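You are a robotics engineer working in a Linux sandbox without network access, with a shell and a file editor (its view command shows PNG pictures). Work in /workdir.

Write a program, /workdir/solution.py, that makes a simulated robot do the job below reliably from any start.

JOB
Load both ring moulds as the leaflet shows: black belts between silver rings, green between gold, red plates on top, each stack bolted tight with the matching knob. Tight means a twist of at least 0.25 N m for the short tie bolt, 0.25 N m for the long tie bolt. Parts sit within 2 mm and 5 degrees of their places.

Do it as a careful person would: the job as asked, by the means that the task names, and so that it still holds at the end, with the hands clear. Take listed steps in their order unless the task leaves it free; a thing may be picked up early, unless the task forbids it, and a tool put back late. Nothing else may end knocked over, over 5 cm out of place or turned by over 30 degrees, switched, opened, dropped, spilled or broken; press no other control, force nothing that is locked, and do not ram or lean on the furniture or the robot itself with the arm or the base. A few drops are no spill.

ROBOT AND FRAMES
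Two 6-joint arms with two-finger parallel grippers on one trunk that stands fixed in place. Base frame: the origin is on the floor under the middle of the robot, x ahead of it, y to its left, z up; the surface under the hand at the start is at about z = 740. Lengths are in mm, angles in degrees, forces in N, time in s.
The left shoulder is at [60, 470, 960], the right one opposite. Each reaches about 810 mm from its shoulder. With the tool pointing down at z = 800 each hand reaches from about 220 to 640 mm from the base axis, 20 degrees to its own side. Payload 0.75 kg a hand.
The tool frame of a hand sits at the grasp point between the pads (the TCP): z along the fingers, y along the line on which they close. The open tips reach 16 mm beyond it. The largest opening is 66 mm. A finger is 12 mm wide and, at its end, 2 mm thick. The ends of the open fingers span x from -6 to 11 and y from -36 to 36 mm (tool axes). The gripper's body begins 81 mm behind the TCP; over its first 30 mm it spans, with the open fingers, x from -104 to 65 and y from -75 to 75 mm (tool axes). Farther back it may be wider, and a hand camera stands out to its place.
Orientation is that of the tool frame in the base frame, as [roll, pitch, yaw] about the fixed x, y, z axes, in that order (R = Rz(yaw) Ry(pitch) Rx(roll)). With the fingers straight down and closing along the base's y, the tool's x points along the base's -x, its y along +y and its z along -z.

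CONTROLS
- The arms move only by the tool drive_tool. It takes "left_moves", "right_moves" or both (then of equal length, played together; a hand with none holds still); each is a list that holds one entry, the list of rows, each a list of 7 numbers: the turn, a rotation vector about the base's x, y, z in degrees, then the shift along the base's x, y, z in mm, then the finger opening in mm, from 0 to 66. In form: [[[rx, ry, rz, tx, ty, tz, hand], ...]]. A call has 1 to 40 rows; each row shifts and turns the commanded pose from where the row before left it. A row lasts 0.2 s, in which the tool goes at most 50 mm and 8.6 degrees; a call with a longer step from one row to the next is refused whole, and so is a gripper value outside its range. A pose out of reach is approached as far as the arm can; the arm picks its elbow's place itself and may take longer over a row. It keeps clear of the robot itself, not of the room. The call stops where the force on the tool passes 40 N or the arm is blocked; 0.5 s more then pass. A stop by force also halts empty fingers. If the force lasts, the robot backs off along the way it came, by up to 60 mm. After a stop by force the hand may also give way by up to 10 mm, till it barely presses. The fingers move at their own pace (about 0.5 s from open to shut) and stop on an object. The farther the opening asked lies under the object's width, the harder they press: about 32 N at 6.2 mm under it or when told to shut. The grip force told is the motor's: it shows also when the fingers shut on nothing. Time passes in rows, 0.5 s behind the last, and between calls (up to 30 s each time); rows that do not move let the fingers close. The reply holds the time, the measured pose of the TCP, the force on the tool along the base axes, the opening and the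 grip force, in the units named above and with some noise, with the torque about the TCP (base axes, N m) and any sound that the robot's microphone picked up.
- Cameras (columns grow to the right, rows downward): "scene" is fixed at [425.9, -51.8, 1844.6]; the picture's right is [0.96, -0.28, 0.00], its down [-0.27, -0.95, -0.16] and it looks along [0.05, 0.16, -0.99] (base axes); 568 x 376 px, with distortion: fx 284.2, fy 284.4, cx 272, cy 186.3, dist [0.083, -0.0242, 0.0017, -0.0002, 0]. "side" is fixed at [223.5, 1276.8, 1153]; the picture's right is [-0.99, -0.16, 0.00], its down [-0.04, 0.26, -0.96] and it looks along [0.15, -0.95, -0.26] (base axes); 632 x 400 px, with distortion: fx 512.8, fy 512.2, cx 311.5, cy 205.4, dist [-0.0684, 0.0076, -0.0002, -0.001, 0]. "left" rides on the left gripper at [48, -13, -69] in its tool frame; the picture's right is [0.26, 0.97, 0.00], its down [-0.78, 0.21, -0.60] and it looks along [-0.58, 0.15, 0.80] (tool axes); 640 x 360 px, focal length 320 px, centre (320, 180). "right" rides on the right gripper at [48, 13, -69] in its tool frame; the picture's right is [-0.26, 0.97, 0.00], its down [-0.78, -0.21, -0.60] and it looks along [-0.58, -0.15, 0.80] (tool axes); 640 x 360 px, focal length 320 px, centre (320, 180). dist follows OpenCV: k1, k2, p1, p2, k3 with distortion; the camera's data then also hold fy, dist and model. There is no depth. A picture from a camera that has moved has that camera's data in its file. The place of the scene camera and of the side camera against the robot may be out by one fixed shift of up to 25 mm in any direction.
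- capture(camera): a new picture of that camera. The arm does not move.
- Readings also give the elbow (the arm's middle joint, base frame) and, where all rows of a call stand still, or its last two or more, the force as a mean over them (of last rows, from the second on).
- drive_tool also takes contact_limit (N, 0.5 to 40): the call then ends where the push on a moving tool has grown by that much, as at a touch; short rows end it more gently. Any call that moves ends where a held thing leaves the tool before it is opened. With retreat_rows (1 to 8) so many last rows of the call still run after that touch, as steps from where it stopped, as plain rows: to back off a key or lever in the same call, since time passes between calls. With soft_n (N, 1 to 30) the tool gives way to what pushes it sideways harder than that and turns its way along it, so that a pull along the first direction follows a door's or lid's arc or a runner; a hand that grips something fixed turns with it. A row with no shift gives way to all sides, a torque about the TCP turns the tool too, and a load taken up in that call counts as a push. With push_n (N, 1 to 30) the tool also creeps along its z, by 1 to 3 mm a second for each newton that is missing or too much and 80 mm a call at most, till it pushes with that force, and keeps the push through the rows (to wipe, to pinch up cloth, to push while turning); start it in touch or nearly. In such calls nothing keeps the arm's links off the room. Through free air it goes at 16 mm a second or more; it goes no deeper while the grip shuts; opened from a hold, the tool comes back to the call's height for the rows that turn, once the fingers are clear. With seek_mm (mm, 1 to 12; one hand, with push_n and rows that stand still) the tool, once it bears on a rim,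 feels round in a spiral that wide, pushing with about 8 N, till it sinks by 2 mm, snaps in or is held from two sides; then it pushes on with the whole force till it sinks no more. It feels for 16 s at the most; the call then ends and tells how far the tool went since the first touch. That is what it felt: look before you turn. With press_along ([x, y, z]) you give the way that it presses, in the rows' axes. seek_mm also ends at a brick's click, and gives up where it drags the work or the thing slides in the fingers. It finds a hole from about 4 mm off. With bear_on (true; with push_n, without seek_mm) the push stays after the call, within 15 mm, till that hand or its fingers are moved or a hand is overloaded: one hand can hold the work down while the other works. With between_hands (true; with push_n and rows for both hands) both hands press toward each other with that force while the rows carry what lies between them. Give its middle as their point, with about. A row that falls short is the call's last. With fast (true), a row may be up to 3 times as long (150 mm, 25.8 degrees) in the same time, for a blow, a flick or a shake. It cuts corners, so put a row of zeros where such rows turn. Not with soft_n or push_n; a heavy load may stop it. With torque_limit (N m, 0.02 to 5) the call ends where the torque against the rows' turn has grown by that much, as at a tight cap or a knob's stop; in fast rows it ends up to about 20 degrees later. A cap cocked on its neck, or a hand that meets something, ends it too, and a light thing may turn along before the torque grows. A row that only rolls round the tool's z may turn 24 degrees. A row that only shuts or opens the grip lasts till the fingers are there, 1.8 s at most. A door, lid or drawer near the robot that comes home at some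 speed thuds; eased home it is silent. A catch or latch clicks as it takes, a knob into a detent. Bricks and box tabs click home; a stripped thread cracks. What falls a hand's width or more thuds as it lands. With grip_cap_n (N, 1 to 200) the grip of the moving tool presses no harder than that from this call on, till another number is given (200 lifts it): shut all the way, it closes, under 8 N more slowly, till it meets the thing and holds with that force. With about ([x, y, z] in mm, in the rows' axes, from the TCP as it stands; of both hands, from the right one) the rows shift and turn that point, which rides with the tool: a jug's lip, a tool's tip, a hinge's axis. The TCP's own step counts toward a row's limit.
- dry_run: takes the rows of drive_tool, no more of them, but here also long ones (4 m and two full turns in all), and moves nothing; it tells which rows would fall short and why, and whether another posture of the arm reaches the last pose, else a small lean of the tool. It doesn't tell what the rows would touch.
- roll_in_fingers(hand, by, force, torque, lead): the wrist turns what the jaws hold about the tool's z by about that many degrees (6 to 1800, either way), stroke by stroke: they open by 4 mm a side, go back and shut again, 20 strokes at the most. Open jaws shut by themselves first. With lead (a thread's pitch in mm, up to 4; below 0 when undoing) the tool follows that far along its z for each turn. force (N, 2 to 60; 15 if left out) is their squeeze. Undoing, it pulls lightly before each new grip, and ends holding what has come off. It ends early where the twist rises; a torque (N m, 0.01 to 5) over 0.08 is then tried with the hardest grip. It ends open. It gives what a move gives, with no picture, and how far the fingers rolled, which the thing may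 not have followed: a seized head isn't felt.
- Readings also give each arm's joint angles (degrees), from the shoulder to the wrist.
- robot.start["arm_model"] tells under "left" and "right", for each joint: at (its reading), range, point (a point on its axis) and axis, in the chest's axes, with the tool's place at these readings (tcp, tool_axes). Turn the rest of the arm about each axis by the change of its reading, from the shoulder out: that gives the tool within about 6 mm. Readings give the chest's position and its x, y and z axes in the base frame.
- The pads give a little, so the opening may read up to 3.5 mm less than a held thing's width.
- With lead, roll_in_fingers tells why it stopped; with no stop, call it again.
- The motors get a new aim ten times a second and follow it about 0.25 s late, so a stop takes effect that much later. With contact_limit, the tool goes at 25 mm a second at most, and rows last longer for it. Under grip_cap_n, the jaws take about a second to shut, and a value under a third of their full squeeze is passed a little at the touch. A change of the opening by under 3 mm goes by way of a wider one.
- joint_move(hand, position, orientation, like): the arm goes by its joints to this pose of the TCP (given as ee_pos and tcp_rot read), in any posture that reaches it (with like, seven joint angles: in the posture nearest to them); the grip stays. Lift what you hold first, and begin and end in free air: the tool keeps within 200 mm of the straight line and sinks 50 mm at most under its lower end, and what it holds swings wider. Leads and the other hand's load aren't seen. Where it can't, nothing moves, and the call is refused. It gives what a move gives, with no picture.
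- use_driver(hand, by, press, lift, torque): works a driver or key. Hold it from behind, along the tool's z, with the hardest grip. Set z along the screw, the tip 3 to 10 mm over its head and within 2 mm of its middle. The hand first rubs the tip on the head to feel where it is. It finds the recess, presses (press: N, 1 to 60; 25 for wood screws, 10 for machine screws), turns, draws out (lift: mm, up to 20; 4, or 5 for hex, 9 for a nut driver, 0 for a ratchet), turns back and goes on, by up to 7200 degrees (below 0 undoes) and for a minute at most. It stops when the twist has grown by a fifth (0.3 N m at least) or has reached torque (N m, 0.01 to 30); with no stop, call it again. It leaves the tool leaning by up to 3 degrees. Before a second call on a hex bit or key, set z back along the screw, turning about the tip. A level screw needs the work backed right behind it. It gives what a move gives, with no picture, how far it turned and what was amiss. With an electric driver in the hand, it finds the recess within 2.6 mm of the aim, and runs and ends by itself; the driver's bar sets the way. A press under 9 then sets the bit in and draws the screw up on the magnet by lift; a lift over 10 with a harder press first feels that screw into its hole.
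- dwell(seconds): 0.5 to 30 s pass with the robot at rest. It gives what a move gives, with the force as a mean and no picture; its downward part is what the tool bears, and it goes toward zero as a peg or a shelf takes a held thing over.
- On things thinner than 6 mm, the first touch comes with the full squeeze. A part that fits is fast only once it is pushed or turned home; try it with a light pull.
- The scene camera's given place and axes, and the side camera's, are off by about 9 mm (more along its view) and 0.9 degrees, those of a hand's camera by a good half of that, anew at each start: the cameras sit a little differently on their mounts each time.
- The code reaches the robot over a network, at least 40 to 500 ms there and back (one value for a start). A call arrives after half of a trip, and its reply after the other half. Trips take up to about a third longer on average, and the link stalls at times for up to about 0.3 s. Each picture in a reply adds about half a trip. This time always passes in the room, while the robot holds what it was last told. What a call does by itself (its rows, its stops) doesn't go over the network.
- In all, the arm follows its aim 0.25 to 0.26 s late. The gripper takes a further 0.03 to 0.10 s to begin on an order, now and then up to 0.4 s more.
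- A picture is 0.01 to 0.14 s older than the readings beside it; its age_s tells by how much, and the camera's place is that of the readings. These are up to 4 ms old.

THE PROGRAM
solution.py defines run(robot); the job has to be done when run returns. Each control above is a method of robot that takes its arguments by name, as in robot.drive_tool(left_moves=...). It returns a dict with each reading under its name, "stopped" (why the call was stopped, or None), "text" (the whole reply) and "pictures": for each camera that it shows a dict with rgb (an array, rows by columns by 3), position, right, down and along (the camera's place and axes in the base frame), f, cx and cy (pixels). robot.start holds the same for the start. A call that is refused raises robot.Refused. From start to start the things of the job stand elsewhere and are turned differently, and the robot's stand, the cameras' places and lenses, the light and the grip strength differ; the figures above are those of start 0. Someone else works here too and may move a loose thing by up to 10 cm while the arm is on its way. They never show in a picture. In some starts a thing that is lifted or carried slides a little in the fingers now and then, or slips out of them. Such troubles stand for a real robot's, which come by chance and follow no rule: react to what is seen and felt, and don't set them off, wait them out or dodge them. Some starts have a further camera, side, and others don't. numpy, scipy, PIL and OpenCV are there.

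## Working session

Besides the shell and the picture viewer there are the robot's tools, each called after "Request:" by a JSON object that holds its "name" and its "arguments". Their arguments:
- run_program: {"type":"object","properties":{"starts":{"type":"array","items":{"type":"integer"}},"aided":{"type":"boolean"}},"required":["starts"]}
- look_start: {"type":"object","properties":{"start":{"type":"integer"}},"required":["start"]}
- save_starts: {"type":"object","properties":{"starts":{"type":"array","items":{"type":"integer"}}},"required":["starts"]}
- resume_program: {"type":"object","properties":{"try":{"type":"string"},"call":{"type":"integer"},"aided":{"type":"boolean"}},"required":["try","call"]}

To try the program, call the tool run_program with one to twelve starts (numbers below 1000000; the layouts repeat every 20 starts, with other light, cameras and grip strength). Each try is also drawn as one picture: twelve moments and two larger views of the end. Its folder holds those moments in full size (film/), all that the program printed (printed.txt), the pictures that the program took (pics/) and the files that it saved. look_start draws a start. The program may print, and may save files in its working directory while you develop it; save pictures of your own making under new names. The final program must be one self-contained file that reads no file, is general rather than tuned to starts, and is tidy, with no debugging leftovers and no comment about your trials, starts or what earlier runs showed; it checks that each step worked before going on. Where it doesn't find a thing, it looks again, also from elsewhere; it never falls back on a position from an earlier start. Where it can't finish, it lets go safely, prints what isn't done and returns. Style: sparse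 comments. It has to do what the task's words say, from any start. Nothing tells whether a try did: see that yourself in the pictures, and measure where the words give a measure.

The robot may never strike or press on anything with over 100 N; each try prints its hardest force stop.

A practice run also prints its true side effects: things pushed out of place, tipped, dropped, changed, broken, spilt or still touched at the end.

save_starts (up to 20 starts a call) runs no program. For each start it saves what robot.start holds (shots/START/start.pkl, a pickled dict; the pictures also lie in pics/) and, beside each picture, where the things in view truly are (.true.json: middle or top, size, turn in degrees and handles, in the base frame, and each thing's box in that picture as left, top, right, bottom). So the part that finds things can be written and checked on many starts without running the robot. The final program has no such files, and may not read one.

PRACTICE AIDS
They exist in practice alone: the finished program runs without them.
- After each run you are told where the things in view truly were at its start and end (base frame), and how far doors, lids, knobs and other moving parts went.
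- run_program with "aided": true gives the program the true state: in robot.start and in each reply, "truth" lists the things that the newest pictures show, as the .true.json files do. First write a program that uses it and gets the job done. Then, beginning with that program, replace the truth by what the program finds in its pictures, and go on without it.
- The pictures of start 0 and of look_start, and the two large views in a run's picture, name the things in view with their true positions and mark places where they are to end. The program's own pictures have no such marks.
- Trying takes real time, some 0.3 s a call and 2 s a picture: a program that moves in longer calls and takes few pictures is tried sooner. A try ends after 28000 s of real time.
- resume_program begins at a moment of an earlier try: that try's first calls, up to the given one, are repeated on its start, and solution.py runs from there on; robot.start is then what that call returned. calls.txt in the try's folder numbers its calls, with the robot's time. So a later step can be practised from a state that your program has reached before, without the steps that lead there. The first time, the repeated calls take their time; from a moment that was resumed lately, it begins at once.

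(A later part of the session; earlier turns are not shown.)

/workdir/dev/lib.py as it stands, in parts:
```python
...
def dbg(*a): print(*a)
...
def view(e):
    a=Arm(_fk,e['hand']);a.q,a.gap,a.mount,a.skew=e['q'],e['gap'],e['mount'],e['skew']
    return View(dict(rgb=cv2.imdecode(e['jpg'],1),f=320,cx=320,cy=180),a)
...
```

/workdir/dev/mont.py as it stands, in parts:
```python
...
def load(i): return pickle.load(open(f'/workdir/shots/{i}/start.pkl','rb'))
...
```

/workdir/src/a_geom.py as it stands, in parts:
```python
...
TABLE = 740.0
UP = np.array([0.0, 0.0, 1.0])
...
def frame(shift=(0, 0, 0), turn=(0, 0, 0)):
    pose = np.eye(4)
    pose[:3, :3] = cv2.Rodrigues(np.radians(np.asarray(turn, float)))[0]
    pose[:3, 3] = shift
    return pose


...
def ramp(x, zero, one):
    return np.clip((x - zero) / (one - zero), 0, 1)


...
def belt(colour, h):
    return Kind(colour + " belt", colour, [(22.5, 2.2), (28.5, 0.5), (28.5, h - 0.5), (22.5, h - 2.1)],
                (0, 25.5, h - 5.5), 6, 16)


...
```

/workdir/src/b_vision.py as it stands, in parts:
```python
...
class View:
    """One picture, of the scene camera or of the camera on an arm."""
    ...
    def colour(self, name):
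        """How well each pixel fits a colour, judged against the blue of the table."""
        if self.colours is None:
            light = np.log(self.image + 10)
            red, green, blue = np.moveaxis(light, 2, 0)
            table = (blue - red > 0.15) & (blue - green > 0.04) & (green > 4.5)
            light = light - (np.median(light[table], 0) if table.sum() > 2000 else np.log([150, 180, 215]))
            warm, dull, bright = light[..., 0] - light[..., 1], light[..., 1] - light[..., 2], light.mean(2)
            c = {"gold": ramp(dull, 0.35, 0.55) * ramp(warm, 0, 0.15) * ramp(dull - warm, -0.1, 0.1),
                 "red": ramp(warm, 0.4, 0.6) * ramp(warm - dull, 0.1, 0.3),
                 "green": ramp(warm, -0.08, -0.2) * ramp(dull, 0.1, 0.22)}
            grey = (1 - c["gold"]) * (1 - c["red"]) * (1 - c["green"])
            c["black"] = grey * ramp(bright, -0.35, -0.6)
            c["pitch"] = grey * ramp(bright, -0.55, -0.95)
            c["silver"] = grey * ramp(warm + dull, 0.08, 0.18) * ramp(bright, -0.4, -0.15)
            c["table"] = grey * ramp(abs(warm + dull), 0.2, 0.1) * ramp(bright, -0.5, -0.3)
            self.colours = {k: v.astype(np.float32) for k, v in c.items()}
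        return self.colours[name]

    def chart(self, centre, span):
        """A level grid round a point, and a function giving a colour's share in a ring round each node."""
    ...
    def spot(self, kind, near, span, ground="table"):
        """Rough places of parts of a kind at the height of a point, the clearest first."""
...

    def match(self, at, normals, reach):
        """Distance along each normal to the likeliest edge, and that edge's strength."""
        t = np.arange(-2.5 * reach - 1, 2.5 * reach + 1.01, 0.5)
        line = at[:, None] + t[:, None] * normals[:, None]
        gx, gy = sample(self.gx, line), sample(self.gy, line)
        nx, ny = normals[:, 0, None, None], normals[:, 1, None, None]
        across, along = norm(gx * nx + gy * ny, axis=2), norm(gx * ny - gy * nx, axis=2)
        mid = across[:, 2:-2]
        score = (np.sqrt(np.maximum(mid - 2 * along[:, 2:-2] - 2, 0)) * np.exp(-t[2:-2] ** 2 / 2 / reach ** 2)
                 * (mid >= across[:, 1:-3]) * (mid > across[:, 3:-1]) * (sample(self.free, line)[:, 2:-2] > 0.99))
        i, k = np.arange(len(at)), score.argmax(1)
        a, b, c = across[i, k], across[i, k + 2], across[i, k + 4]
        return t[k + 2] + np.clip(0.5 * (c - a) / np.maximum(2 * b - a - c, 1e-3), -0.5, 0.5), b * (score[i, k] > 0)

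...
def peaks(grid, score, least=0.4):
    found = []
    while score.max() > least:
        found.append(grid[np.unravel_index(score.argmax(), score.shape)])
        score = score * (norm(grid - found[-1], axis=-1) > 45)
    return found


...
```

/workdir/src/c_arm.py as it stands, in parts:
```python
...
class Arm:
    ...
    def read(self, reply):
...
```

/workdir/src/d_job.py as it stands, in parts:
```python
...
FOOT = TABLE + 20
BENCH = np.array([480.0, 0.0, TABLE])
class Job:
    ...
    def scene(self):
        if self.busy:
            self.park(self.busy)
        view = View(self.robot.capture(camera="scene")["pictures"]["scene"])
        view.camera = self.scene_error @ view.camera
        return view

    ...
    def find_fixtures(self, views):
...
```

```bash
cd /workdir && cat src/d_job.py; cat dev/hook.py dev/build.sh dev/lib.py dev/v.py; cat /tmp/e1.py
```

```text
# ---------------------------------------------------------------- the job

@dataclass(eq=False)
class Mould:
    ring: Kind
    belt: Kind
    knob_height: float
    foot: np.ndarray = None
    socket: np.ndarray = None
    arm: Arm = None
    tilt: float = 0
    top: np.ndarray = None
    top_kind: Kind = None


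@dataclass(eq=False)
class Part:
    kind: Kind
    place: np.ndarray


FOOT = TABLE + 20
BENCH = np.array([480.0, 0.0, TABLE])


class Job:
    def __init__(self, robot):
        self.robot = robot
        self.arms = [Arm(robot, "left"), Arm(robot, "right")]
        self.moulds = [Mould(SILVER, BLACK, 71), Mould(GOLD, GREEN, 93)]
        self.parts = []
        self.busy = None
        self.scene_error = np.eye(4)

    # ---- moving about

    def posts(self):
        """Tall things, as (place, radius, top)."""
        found = []
        for m in self.moulds:
            if m.top is not None:
                found.append((m.top[:3, 3], 30, m.top[2, 3] + m.top_kind.height))
            if m.socket is not None:
                found.append((m.socket, 20, TABLE + m.knob_height))
        return found

    @staticmethod
    def overlap(points, posts, margin):
        """How far points would have to rise to be over all posts."""
        return max((top - points[norm((points - place)[:, :2], axis=1) < radius + margin, 2].min(initial=1e4)
                    for place, radius, top in posts), default=-1e4)

    def travel(self, arm, goal, load=np.empty((0, 3)), speed=40):
        """Go to a posture, no higher than it takes to pass over things."""
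        if self.busy not in (None, arm):
            self.park(self.busy)
        self.busy = arm
        shape = np.vstack([hand_points(max(arm.gap, arm.opening)), load])
        track = [arm.q, *line(arm.q, goal, speed / 3)]
        level = np.array([polar(q)[2] for q in track])
        clouds = [carry(arm.tool(q), shape) for q in track]
        need = level + [max(0, TABLE + 34 - c[:, 2].min(), self.overlap(c, self.posts(), 25) + 12) for c in clouds]
        need = np.minimum(np.maximum.accumulate(need), np.maximum.accumulate(need[::-1])[::-1])
        keep = [*range(0, len(track) - 1, 3), len(track) - 1]
        corners = [raised(track[i], need[max(i - 3, 0):i + 4].max() - level[i]) for i in keep]
        path = line(arm.q, corners[0], 15) + corners[:1] if need[:4].max() > level[0] + 15 else []
        for a, b in zip(corners, corners[1:]):
            path += line(a, b, speed + 5)
        if need[-4:].max() > level[-1] + 1:
            path += line(corners[-1], goal, 20)
        arm.follow(path, hold=3)

    def park(self, arm):
        self.travel(arm, arm.parked)
        self.busy = None

    def vantage(self, arm, point, tilt, back, swing=None):
        """The posture that shows a point just under the fingertips, so far beyond them."""
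        grip = fingertips(tilt)
        grip[:3, 3] += unit(grip[:3, 3] - arm.mount[:3, 3]) * [1, 0, 1] * back
        return arm.reach(point, grip, swing)

    # ---- finding things

    def scene(self):
        if self.busy:
            self.park(self.busy)
        view = View(self.robot.capture(camera="scene")["pictures"]["scene"])
        view.camera = self.scene_error @ view.camera
        return view

    def sweep(self, arm):
        """Pictures of an arm's side of the table from its own camera."""
        arm.opening = 66
        views = []
        for turn in (10, 28, 46):
            self.travel(arm, joints([-arm.side * turn, 400, 170, 0, -3, 0]))
            views.append(arm.look())
        return views

    def note(self, views):
        self.parts = []
        for view in views:
            for kind in LOOSE:
                for place in view.spot(kind, BENCH, 560):
                    taken = [p.place for p in self.parts] + [post[0] for post in self.posts()]
                    if all(norm((place - other)[:2]) > 45 for other in taken):
                        self.parts.append(Part(kind, place))
        dbg(len(self.parts), *[f'{p.kind.colour}{p.place[:2].round()}' for p in self.parts])

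    def find_fixtures(self, views):
        feet = []
        for mould in self.moulds:
            feet.append([p for view in views for p in view.spot(mould.ring, BENCH + UP * (FOOT - TABLE), 560, "black")])
            knobs = []
            for view in views:
                grid, share = view.chart(BENCH + UP * (mould.knob_height - 5), 560)
                colour = mould.belt.colour.replace("black", "pitch")
                score = share(colour, 4, 14, 0.9) * (1 - share(colour, 24, 30)) * share("table", 26, 44) ** 2
                score *= 1 - view.chart(BENCH, 560)[1]("table", 0, 20)
                knobs.append((score.max(), grid[np.unravel_index(score.argmax(), score.shape)]))
            score, place = max(knobs, key=lambda knob: knob[0])
            dbg('knob', score, place)
            mould.socket = place if score > 0.2 else None
        pairs = [(a, b) for a in feet[0] for b in feet[1] if 80 < norm(a - b) < 140]
        for mould, foot in zip(self.moulds, pairs[0] if pairs else ()):
            mould.foot, mould.top, mould.top_kind = foot, frame(foot), mould.ring
        return all(m.foot is not None and m.socket is not None for m in self.moulds)

    def calibrate(self, arm, mould):
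        """Learn how the tool truly lies against its readings, by looking at a mould from several sides."""
        sights, x = [], np.r_[np.zeros(6), mould.foot]

        def errors(v):
            rows = [v[:6] / [3, 3, 3, 5, 5, 5], (v[6:] - mould.foot) / [60, 60, 1]]
            for q, local, distance in sights:
                pose = arm.flange(q) @ frame(v[:3], v[3:6]) @ arm.mount @ local
                rows += [(pose[:3, 3] - v[6:]) * 250 / distance, np.degrees(pose[:2, 2]) * 250 / distance]
            return np.concatenate(rows)

        for back, tilt, swing, aside in ((190, 15, 0, 0), (120, 20, 0, 0), (110, 25, 0, 35), (110, 25, 0, -35),
                                         (100, 30, 25, 0), (100, 30, -25, 0), (90, 40, 0, 0), (60, 32, 0, 0)):
            point = x[6:] + UP * 22 + np.cross(UP, arm.outward(x[6:])) * aside
            try:
                goal = self.vantage(arm, point, tilt, back, swing or None)
            except Trouble:
                continue
            self.travel(arm, goal)
            view = arm.look()
            guesses = view.spot(mould.ring, x[6:], 60, "black") if len(sights) < 2 else []
            pose, score = view.fit(mould.ring, [frame(p) for p in guesses or [x[6:]]], (10, 10, 10), 6)
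            if score > 0.3:
                local = inv(view.camera) @ pose
                sights.append((view.q, local, local[2, 3]))
                x = least_squares(errors, x, loss="soft_l1").x
                arm.skew, mould.top = frame(x[:3], x[3:6]), frame(x[6:])
                dbg('cal', x)
        dbg(errors(x)[9:].reshape(-1, 5))
        if len(sights) < 4:
            raise Trouble(f"the {arm.hand} camera does not make out the {mould.ring.colour} mould")
        mould.arm, mould.foot = arm, x[6:]
        for mould.tilt in range(24, 50, 2):
            q = arm.solve(mould.foot + UP * 10, fingertips(mould.tilt))
            if q is not None and q[1] < 68.5 and q[2] > np.interp(mould.tilt, [26, 42], [52, 33]):
                break

    def prepare(self):
        for arm in self.arms:
            arm.jump(arm.parked)
        views = [self.scene()]
        for arm in self.arms:
            own = self.sweep(arm)
            arm.mount = fit_mount(own, arm.mount)
            views += own
        if not self.find_fixtures(views[:1]) and not self.find_fixtures(views):
            raise Trouble("the moulds and their bolts are not to be seen")
        rough = np.mean([m.foot for m in self.moulds], 0)
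        for arm, mould in zip(self.arms, sorted(self.moulds, key=lambda m: -m.foot[1])):
            self.calibrate(arm, mould)
            mould.top, _ = self.inspect(mould, mould.ring, mould.foot).fit(mould.ring, [mould.top])
            dbg('mould', mould.foot, mould.tilt, norm((mould.foot - arm.shoulder)[:2]))
        self.scene_error = frame((np.mean([m.foot for m in self.moulds], 0) - rough) * [1, 1, 0])
        for m in self.moulds:
            m.socket = carry(self.scene_error, m.socket)
        self.note([self.scene()])

    def inspect(self, mould, kind, place):
        arm = mould.arm
        arm.opening = 66
        self.travel(arm, self.vantage(arm, place + UP * (kind.height + 2), mould.tilt, 25))
        return arm.look()

    def find_again(self, kind):
        self.note([self.scene()])
        if not any(p.kind is kind for p in self.parts):
            self.note([self.scene(), *self.sweep(self.arms[0]), *self.sweep(self.arms[1])])

    # ---- handling loose parts

    def grasp_plan(self, arm, part, tilt):
        """(cost, grip, swing) of the best way to take a part at this tilt; grip is the part's frame in the tool."""
        others = self.posts() + [(p.place, 26, TABLE + p.kind.height) for p in self.parts if p is not part]
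        best = (np.inf, None, None)
        for sign in (arm.side, -arm.side) if part.kind.grip_at[1] else (1,):
            grip = fingertips(tilt) @ frame(np.multiply(part.kind.grip_at, [-1, -sign, -1]))
            for swing in (None, 20, -20, 35, -35):
                q = arm.solve(part.place, grip, swing)
                if q is not None:
                    cloud = carry(arm.tool(q), hand_points(part.kind.opening))
                    touch = sum(20 * (self.overlap(cloud, others, m) > -m / 2) for m in (0, 4, 8, 12))
                    cost = touch + abs(swing or 0) / 4 + max(0, 40 - q[2]) + (sign != arm.side)
                    best = min(best, (cost, grip, swing), key=lambda plan: plan[0])
                if best[0] < 5:
                    return best
        return best

    def pick(self, arm, part, tilt):
        """Take a part off the table. Gives its frame in the tool."""
        kind = part.kind
        TAG[0] = 'pick ' + kind.colour
        _, grip, swing = self.grasp_plan(arm, part, tilt)
        dbg(arm.hand, 'pick', kind.name, part.place, 'tilt', tilt, 'cost', _, swing, 't', arm.reply['clock'])
        arm.opening = 66
        self.travel(arm, self.vantage(arm, part.place + UP * 12, tilt, 55, swing))
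        view = arm.look()
        guesses = [frame(p) for p in view.spot(kind, part.place, 24)[:1]]
        pose, score = view.fit(kind, guesses, (9, 9, 7)) if guesses else (None, 0)
        if score < 0.3:
            raise Missing(arm, part)
        part.place = pose[:3, 3]
        clear = kind.height - kind.grip_at[2] + 6
        arm.follow(line(arm.q, arm.reach(part.place + UP * clear, grip, swing), 15))
        pose, score = arm.look().fit(kind, [frame(part.place)], (4, 4, 3))
        if score < 0.3:
            raise Missing(arm, part)
        part.place = pose[:3, 3]
        arm.fingers(kind.opening)
        arm.settle(part.place + UP * 0.6, grip, swing, (1.2, 1.5, 0.8))
        arm.look()
        arm.fingers(0 if kind.width < 50 else 52)
        dbg('   gap', arm.gap, 'grip', (inv(grip) @ inv(arm.tool()) @ frame(part.place))[:3, 3])
        if not kind.width - 6 < arm.gap < kind.width + 2 or arm.gap < 1.5:
            arm.fingers(kind.opening)
            raise Missing(arm, part)
        return grip

    def bring(self, arm, kind, grip, target):
        """Carry a part to over its target, and see how it lies in the fingers."""
        angles = np.linspace(0, 2 * np.pi, 12, endpoint=False)
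        rim = carry(grip, np.c_[30 * np.cos(angles), 30 * np.sin(angles), 0 * angles])
        self.travel(arm, arm.reach(target + UP * 18, grip), rim, 30)
        view = arm.look()
        pose, score = view.fit(kind, [arm.tool() @ grip], give=6)
        held = inv(arm.tool()) @ pose
        dbg('   held', (inv(grip) @ held)[:3, 3], np.degrees((inv(grip) @ held)[:2, 2]), 'gap', arm.gap)
        if lean(held, grip[:3, 2]) < 3:
            held[:3, :3] = grip[:3, :3]
        return held

    def let_go(self, arm, kind):
        arm.command_rest = arm.rest(arm.q)
        arm.send([arm.command_rest] * 3, [arm.opening, kind.opening, kind.opening])
        arm.follow(line(arm.q, raised(arm.q, 18), 9), hold=0, learn=False)

    def free_spot(self, giver, taker):
        wanted = (giver.shoulder + taker.shoulder) / 2 * [1, 0.5, 0] + [350, 0, TABLE]
        grid, share = self.scene().chart(wanted, 200)
        reach = np.maximum(*[norm((grid - arm.shoulder)[..., :2], axis=-1) for arm in (giver, taker)])
        cost = np.maximum(reach, 560) + 3000 * np.maximum(0, 0.99 - share("table", 0, 48, 1))
        for place, _, _ in self.posts():
            cost += 3 * np.maximum(0, 115 - norm((grid - place)[..., :2], axis=-1))
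        dbg('free', cost.min(), grid[np.unravel_index(cost.argmin(), cost.shape)])
        return grid[np.unravel_index(cost.argmin(), cost.shape)]

    def hand_on(self, part, taker):
        """Set a part down where the arm that needs it can take it."""
        tilts = range(16, 50, 2)
        giver = min(self.arms, key=lambda arm: norm(part.place - arm.shoulder))
        TAG[0] = 'free'
        spot = self.free_spot(giver, taker)
        tilt = min(tilts, key=lambda t: self.grasp_plan(giver, part, t)[0] + abs(t - 24) / 2
                   + 1e3 * (giver.solve(spot + 15 * giver.outward(spot), fingertips(t)) is None))
        grip = self.pick(giver, part, tilt)
        TAG[0] = 'relay'
        grip = self.bring(giver, part.kind, grip, spot)
        giver.follow(line(giver.q, giver.reach(spot - UP * 4, grip), 8), learn=False)
        self.let_go(giver, part.kind)
        part.place = spot

    def fetch(self, mould, kind):
        arm = mould.arm
        for _ in range(8):
            parts = [p for p in self.parts if p.kind is kind]
            if not parts:
                self.find_again(kind)
                continue
            costs = [min(self.grasp_plan(arm, p, mould.tilt)[0], 100) + norm(p.place - [400, 0, TABLE]) / 100 for p in parts]
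            part = parts[np.argmin(costs)]
            try:
                if min(costs) > 30:
                    self.hand_on(part, arm)
                grip = self.pick(arm, part, mould.tilt)
                self.parts.remove(part)
                return grip
            except Missing as missing:
                dbg('MISSING')
                self.find_again(kind)
        raise Trouble(f"no {kind.name} could be taken")

    def stack(self, mould, kind):
        arm = mould.arm
        target = mould.top[:3, 3] + UP * (5.8 if kind.soft else mould.ring.height - 6.2)
        grip = self.fetch(mould, kind)
        TAG[0] = 'place ' + kind.colour
        if kind.soft:
            above = target + UP * (4.6 if kind.width < 50 else kind.height - 5.5)
            grip = self.bring(arm, kind, grip, above)
            arm.settle(above + UP * 0.8, grip, None, (0.6, 0.6, 1.2), 8)
        else:
            grip = self.bring(arm, kind, grip, target)
            arm.settle(target + UP * 9, grip, None, (1.5, 1.5, 2.5), 3)
            arm.settle(target - UP, grip, None, (2, 2, 2), 3, learn=False)
        arm.look().fit(kind, [arm.tool() @ grip], give=6)
        self.let_go(arm, kind)
        TAG[0] = 'check ' + kind.colour
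        if kind.soft:
            view = self.inspect(mould, mould.ring, mould.top[:3, 3])
            mould.top, _ = view.fit(mould.ring, [frame(mould.top[:3, 3])], (3, 3, 2), behind=[(kind, frame(target))])
            view.fit(kind, [mould.top @ frame(UP * 5.8)], (4, 4, 5), 6, behind=[(mould.ring, mould.top)])
        else:
            mould.top, _ = self.inspect(mould, kind, target).fit(kind, [frame(target)], (5, 5, 6), 5)
            mould.top_kind = kind


class Missing(Trouble):
    def __init__(self, arm, part):
        super().__init__(f"the {part.kind.name} is not where it was")
        self.arm = arm


def run(robot):
    job = Job(robot)
    job.prepare()
    for level in range(4):
        if level == 2:
            for k in (BLACK, GREEN):
                k.grip_at, k.width, k.opening = (0, 0, 1.5), 57, 66
        for mould in job.moulds:
            job.stack(mould, mould.belt)
        for mould in job.moulds:
            job.stack(mould, mould.ring if level < 3 else PLATE)
    for mould in job.moulds:
        TAG[0] = 'bolt'
        for tilt, back in ((5, 120), (10, 50), (30, 90), (30, 40), (50, 100)):
            job.travel(mould.arm, job.vantage(mould.arm, mould.socket - UP * back * 0.2, tilt, back))
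            mould.arm.look()

import pickle as _pk, time as _tm
np.set_printoptions(precision=1,suppress=True,linewidth=200)
LOG=[];VIEWS=[];_F=open('dbg.txt','w')
def dbg(*a): print(*[round(float(x),2) if isinstance(x,(float,np.floating)) else x for x in a],file=_F,flush=True)
def _look(self):
    c=self.robot.capture(camera=self.hand);v=View(c['pictures'][self.hand],self);v.n=len(VIEWS)
    VIEWS.append(dict(hand=self.hand,q=self.q,gap=self.gap,jpg=cv2.imencode('.png',v.rgb)[1],mount=self.mount,skew=self.skew,fits=[],clock=self.reply['clock'],truth=c.get('truth'),tag=TAG[0]));return v
TAG=['']
Arm.look=_look
_fit=View.fit
def fit_(self,kind,guesses,*a,**k):
    p,s=_fit(self,kind,guesses,*a,**k)
    VIEWS[self.n]['fits'].append(dict(kind=kind.name,pose=p,score=s,guess=guesses[0],camera=self.camera,at=self.project(carry(p,self.outline(kind,p,k.get('behind',()))[0])).astype(np.float32)))
    dbg(f'   v{self.n}',kind.name,p[:3,3],'d',(p-guesses[0])[:3,3],'lean',np.degrees(p[:2,2]),'sc',s);return p,s
View.fit=fit_
_follow=Arm.follow
def follow_(self,path,*a,**k):
    q0=self.q;t=self.trim;r=_follow(self,path,*a,**k);LOG.append(dict(hand=self.hand,q0=q0,path=path,q1=self.q,trim=t,a=a,k=k,tag=TAG[0],gap=self.gap));return r
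Arm.follow=follow_
_settle=Arm.settle
def settle_(self,point,*a,**k):
    n=len(LOG);m=_settle(self,point,*a,**k);dbg('   settle',point,'miss',m,'calls',len(LOG)-n);return m
Arm.settle=settle_
_run=run
def run(robot):
    try: _run(robot)
    finally: _pk.dump(dict(views=VIEWS,moves=LOG),open('log.pkl','wb'));dbg('cpu',_tm.process_time())
cd /workdir; cat src/*.py $1 dev/hook.py > solution.py; python3 -c "import ast;ast.parse(open('solution.py').read())"
import sys,glob,pickle;sys.path.insert(0,'/workdir/dev')
from mont import load,mont,save
def dbg(*a): print(*a)
TAG=['']
for _f in sorted(glob.glob('/workdir/src/*.py')): exec(compile(open(_f).read(),_f,'exec'))
np.set_printoptions(precision=2,suppress=True,linewidth=200)
class Fake:
    def __init__(s,i=0): s.start=load(i)
def log(r): return pickle.load(open(glob.glob(f'/workdir/runs/{r}')[0]+'/log.pkl','rb'))
_fk=Fake()
def view(e):
    a=Arm(_fk,e['hand']);a.q,a.gap,a.mount,a.skew=e['q'],e['gap'],e['mount'],e['skew']
    return View(dict(rgb=cv2.imdecode(e['jpg'],1),f=320,cx=320,cy=180),a)
def overlay(rgb,sets,text='',sc=1,box=None):
    x0,y0,x1,y1=box or (0,0,640,360)
    im=cv2.resize(rgb[y0:y1,x0:x1],None,fx=sc,fy=sc,interpolation=cv2.INTER_CUBIC if sc>=1 else cv2.INTER_AREA)
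    for U,c in zip(sets,[(255,0,255),(0,255,255),(255,255,0),(255,0,0),(0,255,0)]*9):
        for u in U: cv2.circle(im,tuple(np.clip(np.round((u-[x0,y0]+.5)*sc-.5),-9,9999).astype(int).tolist()),1 if sc>1.5 or len(U)<20 else 0,c,-1)
    im=im[::-1,::-1].copy();cv2.putText(im,text,(3,12),0,.4,(255,255,0),1);return im
def sheet(ims,cols): save('/tmp/a.png',mont(ims,cols,ims[0].shape[1],ims[0].shape[0]))
# v.py run ids cols scale [c=crop] [n=no overlay]
from lib import *
V=log(sys.argv[1])['views'];ids=[]
for t in sys.argv[2].split(','):
    a=t.split('-');ids+=range(int(a[0]),int(a[-1])+1)
o=''.join(sys.argv[5:])
sheet([overlay(cv2.imdecode(V[i]['jpg'],1),[] if 'n' in o else [f['at'] for f in V[i]['fits']],f"{i} {V[i]['hand'][0]} {V[i]['tag']} "+' '.join(f"{f['score']:.2f}" for f in V[i]['fits'][:4]),float(sys.argv[4]),(150,0,490,240) if 'c' in o else None) for i in ids if i<len(V)],int(sys.argv[3]))

def run(robot):
    job = Job(robot)
    job.prepare()
    for mould in job.moulds:
        TAG[0] = 'bolt'
        for tilt, back in ((5, 120), (15, 60), (30, 90), (30, 40), (50, 100)):
          try:
            job.travel(mould.arm, job.vantage(mould.arm, mould.socket - UP * back * 0.2, tilt, back))
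            mould.arm.look()
          except Trouble as e: dbg(e)
```

```bash
cd /workdir && sed -i 's/sights.append((view.q, local/sights.append((arm.q, local/' src/d_job.py && ls runs/015_start0/pics runs/015_start9/pics && cat runs/015_start0/dbg.txt runs/015_start9/dbg.txt; cat dev/mont.py dev/moulds.py; ls shots/0 shots/0/pics; python3 -c "
import json;d=json.load(open('shots/0/pics/000_scene.true.json'));print(json.dumps(d)[:3000])"
```

```text
runs/015_start0/pics:
000_left.json
000_left.png
000_right.json
000_right.png
000_scene.json
000_scene.png
000_side.json
000_side.png
003_scene.json
003_scene.png
005_left.json
005_left.png
008_left.json
008_left.png
010_left.json
010_left.png
014_right.json
014_right.png
017_right.json
017_right.png
019_right.json
019_right.png
024_left.json
024_left.png

runs/015_start9/pics:
000_left.json
000_left.png
000_right.json
000_right.png
000_scene.json
000_scene.png
000_side.json
000_side.png
003_scene.json
003_scene.png
005_left.json
005_left.png
008_left.json
008_left.png
010_left.json
010_left.png
014_right.json
014_right.png
017_right.json
017_right.png
019_right.json
019_right.png
024_left.json
024_left.png
knob 0.15 [576. 392. 806.]
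knob 0.57 [ 574. -326.  828.]
knob 0.3 [602. 416. 806.]
knob 0.69 [ 600. -314.  828.]
   v6 silver ring [548.4  96.1 769. ] d [-5.6  2.1  9. ] lean [-3.1  1.3] sc 0.64
cpu 6.29
knob 0.21 [ 322. -462.  806.]
knob 0.62 [ 644. -384.  828.]
   v6 silver ring [590.5  69.8 748.1] d [  8.5  -4.2 -11.9] lean [ 0.5 -2.8] sc 0.74
cpu 2.06
import pickle,numpy as np,cv2,sys
def load(i): return pickle.load(open(f'/workdir/shots/{i}/start.pkl','rb'))
def mont(ims,cols,w,h):
    rows=[]
    ims=[cv2.resize(i,(w,h),interpolation=cv2.INTER_CUBIC) for i in ims]
    while len(ims)%cols: ims.append(np.zeros((h,w,3),np.uint8))
    return np.vstack([np.hstack(ims[i:i+cols]) for i in range(0,len(ims),cols)])
def save(n,im): cv2.imwrite(n,im[...,::-1])
if __name__=='__main__':
    S=[load(i) for i in range(20)]
    for i,s in enumerate(S):
        p=s['pictures']['scene']
        print(i,list(s['pictures']),p['rgb'].shape,p['f'],p['position'],p['along'],s['left_ee_pos'],s['right_ee_pos'],s['chest position'],s['pictures']['left']['f'])
    for k in range(0,20,10):
        save(f'/tmp/sc{k}.png',mont([s['pictures']['scene']['rgb'] for s in S[k:k+10]],3,600,400))
import sys; sys.path.insert(0,'/workdir/dev')
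from mont import *
import json,glob
def proj(p,X):
    R=np.array([p['right'],p['down'],p['along']]); c=(X-p['position'])@R.T
    K=np.array([[p['f'],0,p['cx']],[0,p.get('fy',p['f']),p['cy']],[0,0,1]])
    return cv2.projectPoints(c.reshape(-1,1,3),np.zeros(3),np.zeros(3),K,np.array(p.get('dist',np.zeros(5)),float))[0].reshape(-1,2)
def truth(i):
    T={}
    for f in glob.glob(f'/workdir/shots/{i}/pics/*.true.json'):
        for t in json.load(open(f))['things']: T[(t['name'],tuple(t['centre']))]=t
    return list(T.values())
if __name__=='__main__':
  ims=[]
  for i in range(20):
    s=load(i);p=s['pictures']['scene']
    xs=np.arange(850,200,-2.5);ys=np.arange(560,-560,-2.5)
    X=np.stack([*np.meshgrid(xs,ys,indexing='ij'),np.full((len(xs),len(ys)),760.)],-1)
    uv=proj(p,X.reshape(-1,3)).reshape(len(xs),len(ys),2).astype(np.float32)
    im=cv2.remap(p['rgb'],uv[...,0],uv[...,1],cv2.INTER_LINEAR)
    for sy in(470,-470):
        for r,c in((600,(0,255,0)),(700,(255,255,0)),(750,(255,0,0))):
            cv2.circle(im,(int((560-sy)/2.5),int((850-60)/2.5)),int(r/2.5),c,1)
    cv2.putText(im,str(i),(4,14),0,0.5,(255,0,255),2)
    ims.append(im)
  save('/tmp/a.png',mont(ims,4,448,260))
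shots/0:
pics
start.pkl

shots/0/pics:
000_left.json
000_left.png
000_left.true.json
000_right.json
000_right.png
000_right.true.json
000_scene.json
000_scene.png
000_scene.true.json
000_side.json
000_side.png
000_side.true.json
{"time_s": 0.0, "things": [{"name": "narrow raw belt", "centre": [371.0, 432.0, 744.0], "size": [57.0, 57.0, 8.0], "yaw": -168.0, "tilt": 0, "foot_top_z": [740.0, 748.0], "box": [216, 119, 231, 132]}, {"name": "narrow mould ring", "centre": [372.0, -79.0, 749.0], "size": [59.0, 59.0, 19.0], "yaw": -73.0, "tilt": 0, "foot_top_z": [740.0, 759.0], "box": [251, 241, 265, 258]}, {"name": "narrow raw belt", "centre": [673.0, -210.0, 744.0], "size": [57.0, 57.0, 8.0], "yaw": -69.0, "tilt": 0, "foot_top_z": [740.0, 748.0], "box": [336, 254, 352, 271]}, {"name": "narrow mould ring", "centre": [509.0, -252.0, 749.0], "size": [59.0, 59.0, 19.0], "yaw": -96.0, "tilt": 0, "foot_top_z": [740.0, 759.0], "box": [297, 277, 314, 295]}, {"name": "narrow raw belt", "centre": [389.0, 242.0, 744.0], "size": [57.0, 57.0, 8.0], "yaw": -64.0, "tilt": 0, "foot_top_z": [740.0, 748.0], "box": [232, 161, 247, 175]}, {"name": "narrow mould ring", "centre": [604.0, -126.0, 749.0], "size": [59.0, 59.0, 19.0], "yaw": -89.0, "tilt": 0, "foot_top_z": [740.0, 759.0], "box": [312, 236, 328, 253]}, {"name": "narrow raw belt", "centre": [396.0, 141.0, 744.0], "size": [57.0, 57.0, 8.0], "yaw": -94.0, "tilt": 0, "foot_top_z": [740.0, 748.0], "box": [240, 185, 255, 199]}, {"name": "closing plate", "centre": [493.0, 315.0, 749.0], "size": [59.0, 59.0, 18.0], "yaw": -106.0, "tilt": 0, "foot_top_z": [740.0, 758.0], "box": [253, 137, 267, 151]}, {"name": "wide raw belt", "centre": [576.0, 205.0, 746.0], "size": [57.0, 57.0, 13.0], "yaw": -96.0, "tilt": 0, "foot_top_z": [740.0, 753.0], "box":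 [281, 157, 295, 172]}, {"name": "wide mould ring", "centre": [520.0, -349.0, 752.0], "size": [59.0, 59.0, 24.0], "yaw": -69.0, "tilt": 0, "foot_top_z": [740.0, 764.0], "box": [308, 304, 324, 322]}, {"name": "wide raw belt", "centre": [503.0, 433.0, 746.0], "size": [57.0, 57.0, 13.0], "yaw": -84.0, "tilt": 0, "foot_top_z": [740.0, 753.0], "box": [247, 110, 262, 124]}, {"name": "wide mould ring", "centre": [376.0, -223.0, 752.0], "size": [59.0, 59.0, 24.0], "yaw": -91.0, "tilt": 0, "foot_top_z": [740.0, 764.0], "box": [260, 280, 276, 297]}, {"name": "wide raw belt", "centre": [417.0, -326.0, 746.0], "size": [57.0, 57.0, 13.0], "yaw": -72.0, "tilt": 0, "foot_top_z": [740.0, 753.0], "box": [278, 306, 295, 324]}, {"name": "wide mould ring", "centre": [503.0, -121.0, 752.0], "size": [59.0, 59.0, 24.0], "yaw": -118.0, "tilt": 0, "foot_top_z": [740.0, 764.0], "box": [286, 243, 301, 259]}, {"name": "wide raw belt", "centre": [584.0, 294.0, 746.0], "size": [57.0, 57.0, 13.0], "yaw": -92.0, "tilt": 0, "foot_top_z": [740.0, 753.0], "box": [276, 136, 290, 151]}, {"name": "closing plate", "centre": [386.0, 336.0, 749.0], "size": [59.0, 59.0, 18.0], "yaw": -64.0, "tilt": 0, "foot_top_z": [740.0, 758.0], "box": [226, 139, 240, 154]}]}
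```

```bash
cd /workdir && python3 -c "
import cv2,glob,numpy as np
ims=[cv2.imread(sorted(glob.glob(f'runs/015_start{s}/pics/*scene.png'))[-1]) for s in (0,9)]
print([i.shape for i in ims])
ims=[cv2.resize(i,(1400,int(1400*i.shape[0]/i.shape[1])),interpolation=cv2.INTER_CUBIC) for i in ims]
cv2.imwrite('/tmp/a.png',np.vstack([i[150:800] for i in ims]))"
```

```text
[(376, 568, 3), (376, 568, 3)]
```

View /tmp/a.png

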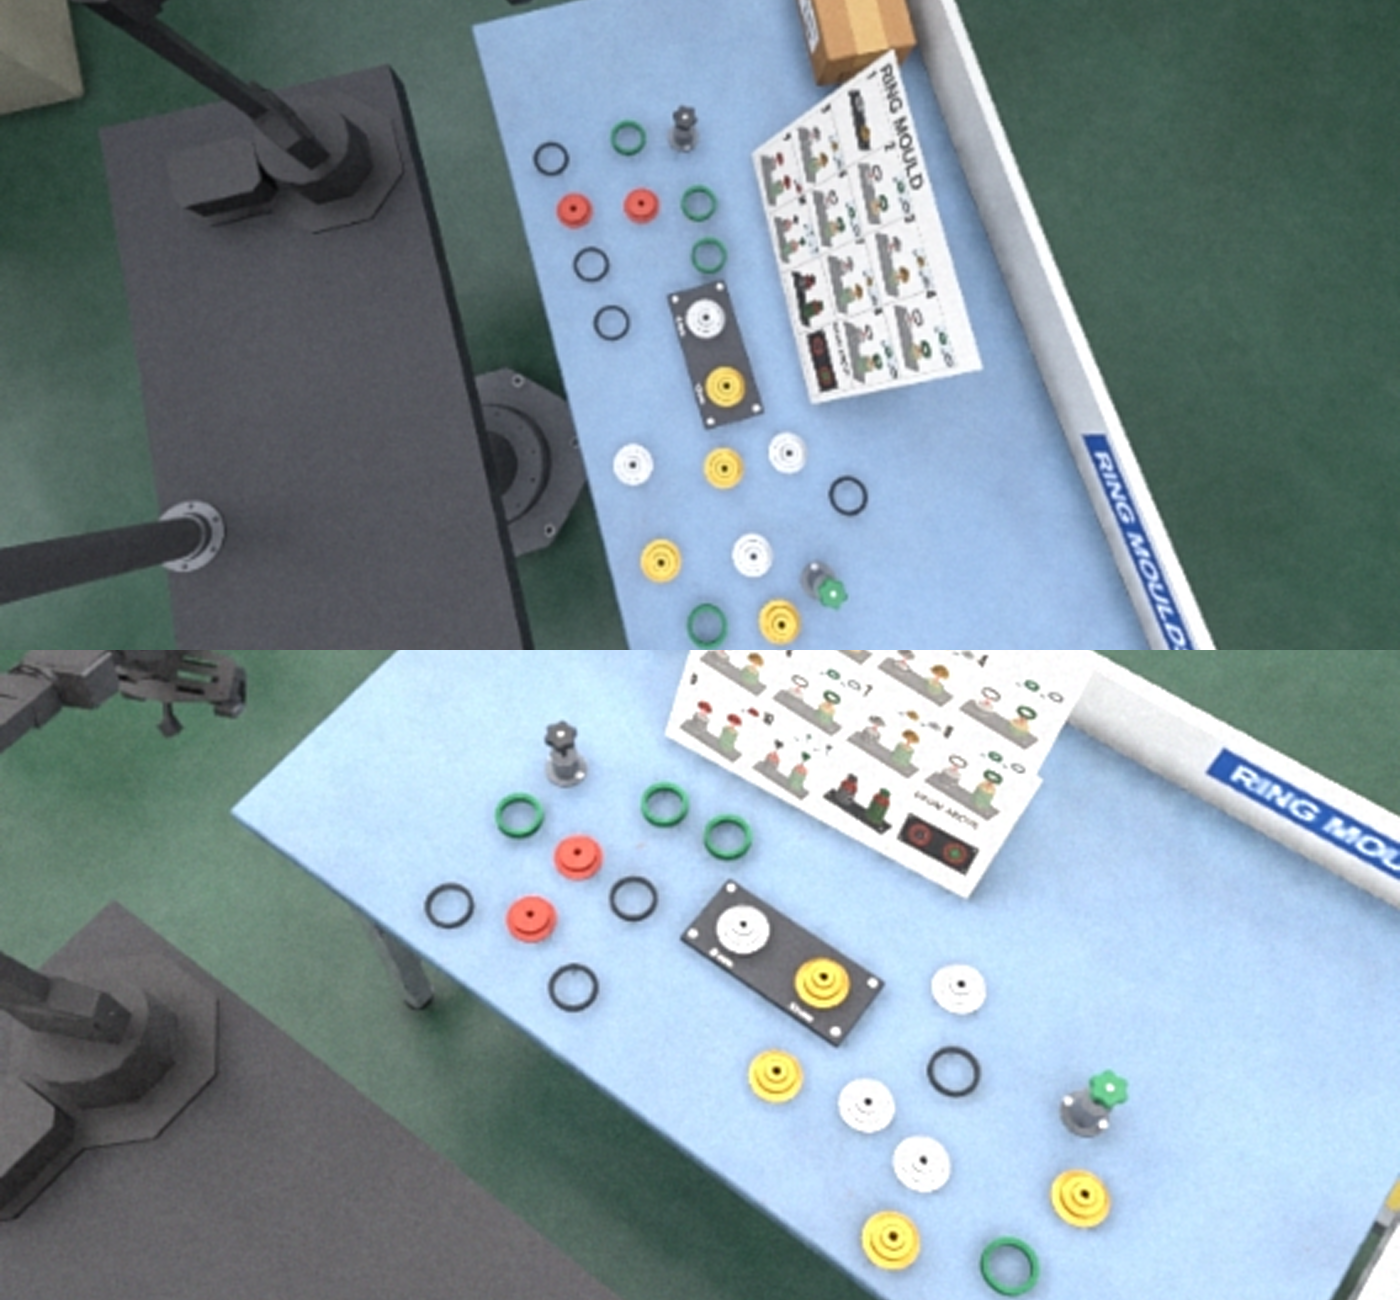

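```bash
cd /workdir && python3 - <<'E'
import re
s=open('src/d_job.py').read()
a=s.index('    def find_fixtures'); b=s.index('    def calibrate')
s=s[:a]+'''    def find_fixtures(self, views):
        feet = [[p for view in views for p in view.spot(m.ring, BENCH + UP * (FOOT - TABLE), 560, "black")]
                for m in self.moulds]
        pairs = [(a, b) for a in feet[0] for b in feet[1] if 80 < norm(a - b) < 140]
        for mould, foot in zip(self.moulds, pairs[0] if pairs else ()):
            mould.foot, mould.top, mould.top_kind = foot, frame(foot), mould.ring
        for mould in self.moulds:
            knobs = [p for view in views for p in view.spot_knob(mould.belt.colour, BENCH + UP * (mould.knob_height - 5), 560)]
            dbg('knob', knobs)
            mould.socket = knobs[0] if knobs else None
        return all(m.foot is not None and m.socket is not None for m in self.moulds)

'''+s[b:]
open('src/d_job.py','w').write(s)
s=open('src/b_vision.py').read()
s=s.replace('''            c["pitch"] = grey * ramp(bright, -0.55, -0.95)
''','')
s=s.replace('''    def match(self, at''','''    def spot_knob(self, colour, near, span):
        """Rough places of knobs at the height of a point, each over a socket on the bare table."""
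        grid, share = self.chart(near, span)
        _, below = self.chart(near * [1, 1, 0] + UP * TABLE, span)
        score = share(colour, 4, 14, 0.9) * (1 - share(colour, 24, 30)) * ramp(share("table", 28, 48), 0.4, 0.7)
        score *= ramp(below("table", 0, 20), 0.8, 0.3) * ramp(below("table", 32, 48), 0.4, 0.65)
        return peaks(grid, score if colour == "green" else score * ramp(share("green", 0, 50), 0.09, 0.05), 0.25)

    def match(self, at''')
open('src/b_vision.py','w').write(s)
E
cat > /tmp/t1.py <<'E'
import sys;sys.path.insert(0,'/workdir/dev')
import lib
from lib import *
import json
_p=lib.peaks
def pk(grid,score,least=.4):
    f=_p(grid,score,.1);return [(p[:2].tolist(),round(float(score[(norm(grid-p,axis=-1)<.1)][0]),2)) for p in f]
lib.peaks=pk
pics=[]
for f in sorted(glob.glob('/workdir/runs/01[45]*/pics/*scene.png')):
    if '000_' in f: continue
    p=json.load(open(f[:-3]+'json'));p['rgb']=cv2.imread(f)[...,::-1];pics.append((f[14:],p))
print({k:v for k,v in p.items() if k!='rgb'})
pics+=[(i,load(i)['pictures']['scene']) for i in range(20)]
for n,p in pics:
    v=View(p);print(n,v.spot_knob('black',BENCH+UP*66,560),'|',v.spot_knob('green',BENCH+UP*88,560))
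E
python3 /tmp/t1.py
```

```text
{'position': [63.9, -266.6, 2067.8], 'right': [0.6129, -0.7901, 0.0], 'down': [-0.7265, -0.5636, -0.3931], 'along': [0.3106, 0.2409, -0.9195], 'f': 508.2, 'cx': 272.0, 'cy': 186.3, 'fy': 508.7, 'dist': [0.083, -0.0242, 0.0017, -0.0002, 0], 'model': 'radial', 'age_s': 0.079}
015_start0/pics/003_scene.png [([580.0, 400.0], 0.69), ([486.0, 124.0], 0.38), ([486.0, -52.0], 0.34), ([550.0, -58.0], 0.27), ([656.0, -60.0], 0.16), ([554.0, 124.0], 0.1)] | [([576.0, -326.0], 0.97), ([550.0, 156.0], 0.2), ([484.0, 402.0], 0.14), ([562.0, 270.0], 0.13)]
015_start9/pics/003_scene.png [([632.0, 336.0], 0.7), ([544.0, 62.0], 0.19), ([602.0, -126.0], 0.19), ([338.0, -482.0], 0.18), ([542.0, -122.0], 0.14)] | [([644.0, -384.0], 0.96), ([618.0, 82.0], 0.32), ([534.0, 322.0], 0.18), ([662.0, 112.0], 0.18), ([652.0, 196.0], 0.18), ([446.0, -394.0], 0.15), ([530.0, 272.0], 0.15)]
0 [([580.0, 400.0], 0.69), ([486.0, 124.0], 0.4), ([552.0, -58.0], 0.29), ([566.0, 536.0], 0.22), ([488.0, -58.0], 0.21), ([656.0, -60.0], 0.16), ([352.0, -90.0], 0.15), ([336.0, 94.0], 0.14)] | [([576.0, -326.0], 0.97), ([550.0, 156.0], 0.2), ([486.0, 402.0], 0.13), ([562.0, 270.0], 0.12)]
1 [([480.0, 96.0], 0.3), ([332.0, 36.0], 0.23), ([380.0, -158.0], 0.23), ([544.0, -88.0], 0.2), ([380.0, 44.0], 0.16), ([436.0, 406.0], 0.16), ([584.0, 364.0], 0.16), ([678.0, 418.0], 0.12)] | [([572.0, -364.0], 0.95), ([558.0, 122.0], 0.21), ([376.0, -384.0], 0.17), ([570.0, 278.0], 0.16), ([556.0, 168.0], 0.13)]
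2 [([594.0, 354.0], 0.73), ([514.0, 72.0], 0.41), ([588.0, -118.0], 0.37), ([586.0, 64.0], 0.27), ([516.0, -116.0], 0.23), ([414.0, -120.0], 0.22), ([510.0, -282.0], 0.13), ([394.0, 360.0], 0.12), ([596.0, -198.0], 0.11)] | [([612.0, -402.0], 0.95), ([400.0, -412.0], 0.21), ([580.0, 264.0], 0.15), ([492.0, 354.0], 0.14), ([578.0, 148.0], 0.14)]
3 [([576.0, 278.0], 0.77), ([366.0, -136.0], 0.35), ([486.0, 0.0], 0.3), ([334.0, -212.0], 0.25), ([290.0, -490.0], 0.23), ([548.0, 2.0], 0.17), ([610.0, -180.0], 0.15), ([380.0, 314.0], 0.14), ([406.0, -86.0], 0.13), ([578.0, -256.0], 0.12), ([462.0, -342.0], 0.12), ([466.0, 358.0], 0.12), ([612.0, -134.0], 0.12)] | [([592.0, -452.0], 0.96), ([626.0, 182.0], 0.19), ([474.0, 264.0], 0.18), ([546.0, 84.0], 0.17), ([394.0, -450.0], 0.16), ([474.0, 216.0], 0.11)]
4 [([596.0, 262.0], 0.74), ([568.0, -204.0], 0.23), ([370.0, 202.0], 0.16), ([352.0, -104.0], 0.13), ([510.0, 408.0], 0.1)] | [([596.0, -460.0], 0.95), ([478.0, 174.0], 0.41), ([570.0, 4.0], 0.25), ([584.0, 54.0], 0.21), ([482.0, 224.0], 0.18), ([660.0, 168.0], 0.15), ([406.0, -460.0], 0.1)]
5 [([606.0, 276.0], 0.78), ([360.0, 322.0], 0.16), ([500.0, -190.0], 0.16)] | [([600.0, -466.0], 0.94), ([516.0, 280.0], 0.24), ([580.0, 148.0], 0.19), ([400.0, -462.0], 0.18), ([590.0, 60.0], 0.15)]
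6 [([292.0, -6.0], 0.68), ([392.0, 76.0], 0.28), ([550.0, 402.0], 0.19), ([462.0, 140.0], 0.18), ([524.0, 146.0], 0.17), ([378.0, 450.0], 0.17), ([328.0, 346.0], 0.17), ([544.0, -62.0], 0.16), ([332.0, 52.0], 0.15), ([410.0, 374.0], 0.12), ([632.0, 442.0], 0.11)] | [([558.0, -318.0], 0.95), ([548.0, 334.0], 0.2), ([544.0, 232.0], 0.19)]
7 [([560.0, 422.0], 0.81), ([530.0, -44.0], 0.33), ([466.0, 140.0], 0.3), ([472.0, -44.0], 0.27), ([532.0, 144.0], 0.18), ([262.0, -392.0], 0.15), ([548.0, 514.0], 0.15), ([370.0, -98.0], 0.15), ([366.0, 134.0], 0.13), ([312.0, 120.0], 0.11), ([452.0, -172.0], 0.11), ([552.0, -130.0], 0.11), ([348.0, 390.0], 0.11)] | [([562.0, -310.0], 0.96), ([610.0, 306.0], 0.18), ([622.0, 166.0], 0.17), ([448.0, 404.0], 0.16), ([358.0, -326.0], 0.12), ([442.0, 354.0], 0.12)]
8 [([310.0, -48.0], 0.48), ([260.0, -142.0], 0.27), ([260.0, 248.0], 0.22), ([536.0, -40.0], 0.21), ([536.0, -92.0], 0.19), ([622.0, 370.0], 0.17), ([288.0, -104.0], 0.13), ([464.0, -140.0], 0.12), ([480.0, 274.0], 0.11), ([466.0, 36.0], 0.11), ([386.0, 356.0], 0.11)] | [([492.0, -414.0], 0.96), ([264.0, -404.0], 0.17), ([534.0, 196.0], 0.16), ([492.0, 92.0], 0.13)]
9 [([630.0, 336.0], 0.69), ([602.0, -126.0], 0.19), ([338.0, -482.0], 0.15), ([542.0, -122.0], 0.14), ([454.0, 82.0], 0.12), ([572.0, 368.0], 0.12)] | [([644.0, -384.0], 0.96), ([618.0, 82.0], 0.31), ([664.0, 112.0], 0.18), ([652.0, 196.0], 0.17), ([446.0, -394.0], 0.15), ([530.0, 272.0], 0.14)]
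10 [([604.0, 372.0], 0.6), ([506.0, 90.0], 0.25), ([570.0, -92.0], 0.23), ([422.0, 112.0], 0.17), ([348.0, 366.0], 0.17), ([304.0, -404.0], 0.16), ([416.0, -102.0], 0.11)] | [([602.0, -352.0], 0.97), ([588.0, 116.0], 0.18), ([628.0, 158.0], 0.18), ([636.0, 260.0], 0.16), ([384.0, -336.0], 0.12)]
11 [([536.0, 346.0], 0.7), ([506.0, -118.0], 0.23), ([376.0, 522.0], 0.15)] | [([546.0, -376.0], 0.96), ([432.0, 264.0], 0.29), ([336.0, -366.0], 0.13), ([560.0, 252.0], 0.13), ([538.0, 198.0], 0.1)]
12 [([578.0, 360.0], 0.73), ([358.0, 286.0], 0.25), ([482.0, -110.0], 0.23), ([268.0, -414.0], 0.2), ([410.0, -22.0], 0.19), ([542.0, -118.0], 0.13), ([416.0, 560.0], 0.11), ([506.0, 426.0], 0.1)] | [([580.0, -386.0], 0.95), ([628.0, 256.0], 0.18), ([500.0, 362.0], 0.15), ([594.0, 118.0], 0.12), ([364.0, -378.0], 0.12)]
13 [([556.0, 382.0], 0.72), ([522.0, -96.0], 0.25), ([588.0, 432.0], 0.22), ([460.0, -94.0], 0.18), ([606.0, 484.0], 0.16), ([578.0, 94.0], 0.13), ([324.0, 58.0], 0.1)] | [([554.0, -362.0], 0.96), ([532.0, 266.0], 0.22), ([628.0, 196.0], 0.2), ([358.0, -354.0], 0.14), ([242.0, -450.0], 0.12)]
14 [([550.0, 360.0], 0.52), ([576.0, 398.0], 0.21), ([402.0, -102.0], 0.19), ([452.0, 86.0], 0.18), ([674.0, 412.0], 0.13), ([306.0, -166.0], 0.12), ([518.0, 94.0], 0.12)] | [([552.0, -376.0], 0.95), ([456.0, 376.0], 0.2), ([544.0, 168.0], 0.2), ([536.0, 276.0], 0.19), ([482.0, 268.0], 0.15)]
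15 [([514.0, 318.0], 0.82), ([578.0, -146.0], 0.28), ([418.0, 34.0], 0.27), ([294.0, 232.0], 0.26), ([584.0, -100.0], 0.18), ([452.0, -214.0], 0.13), ([324.0, -150.0], 0.12), ([484.0, 38.0], 0.11)] | [([518.0, -408.0], 0.95), ([564.0, 64.0], 0.18), ([530.0, 212.0], 0.16), ([428.0, 316.0], 0.11)]
16 [([606.0, 428.0], 0.68), ([406.0, -66.0], 0.35), ([570.0, -42.0], 0.31), ([508.0, -34.0], 0.23), ([508.0, 144.0], 0.22), ([400.0, 116.0], 0.22), ([574.0, 148.0], 0.11), ([478.0, -200.0], 0.1)] | [([600.0, -308.0], 0.98), ([592.0, 218.0], 0.17), ([502.0, 414.0], 0.16), ([666.0, 312.0], 0.15)]
17 [([620.0, 294.0], 0.71), ([436.0, -140.0], 0.32), ([526.0, -172.0], 0.18), ([512.0, 306.0], 0.16), ([592.0, -166.0], 0.13), ([594.0, 420.0], 0.13), ([396.0, 68.0], 0.13)] | [([624.0, -442.0], 0.96), ([604.0, 94.0], 0.19), ([508.0, 210.0], 0.19), ([498.0, 258.0], 0.17), ([616.0, 194.0], 0.14), ([420.0, -490.0], 0.11)]
18 [([594.0, 410.0], 0.77), ([302.0, -302.0], 0.35), ([414.0, 82.0], 0.27), ([500.0, 132.0], 0.19), ([536.0, 500.0], 0.17), ([372.0, 64.0], 0.14)] | [([598.0, -308.0], 0.97), ([578.0, 194.0], 0.17), ([568.0, 304.0], 0.17), ([508.0, 402.0], 0.17), ([406.0, -296.0], 0.15), ([524.0, 294.0], 0.13), ([398.0, -238.0], 0.12)]
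19 [([644.0, 318.0], 0.74), ([552.0, -150.0], 0.37), ([424.0, -46.0], 0.37), ([550.0, 32.0], 0.33), ([424.0, 8.0], 0.26), ([614.0, -152.0], 0.25), ([616.0, 36.0], 0.21), ([536.0, -360.0], 0.11)] | [([646.0, -424.0], 0.97), ([556.0, 324.0], 0.18), ([652.0, 126.0], 0.16), ([644.0, 208.0], 0.14), ([454.0, -424.0], 0.13)]
```

```bash
cd /workdir && sed -i 's/0.09, 0.05), 0.25)/0.09, 0.05), 0.45)/' src/b_vision.py && python3 - <<'E'
s=open('/workdir/src/d_job.py').read()
s=s.replace("""            dbg('knob', knobs)
""","""            knobs = [p for p in knobs if pairs and min(norm((p - foot)[:2]) for foot in pairs[0]) > 110]
            dbg('knob', knobs)
""")
open('/workdir/src/d_job.py','w').write(s)
E
sh dev/build.sh /tmp/e1.py
```

```text
(no output)
```

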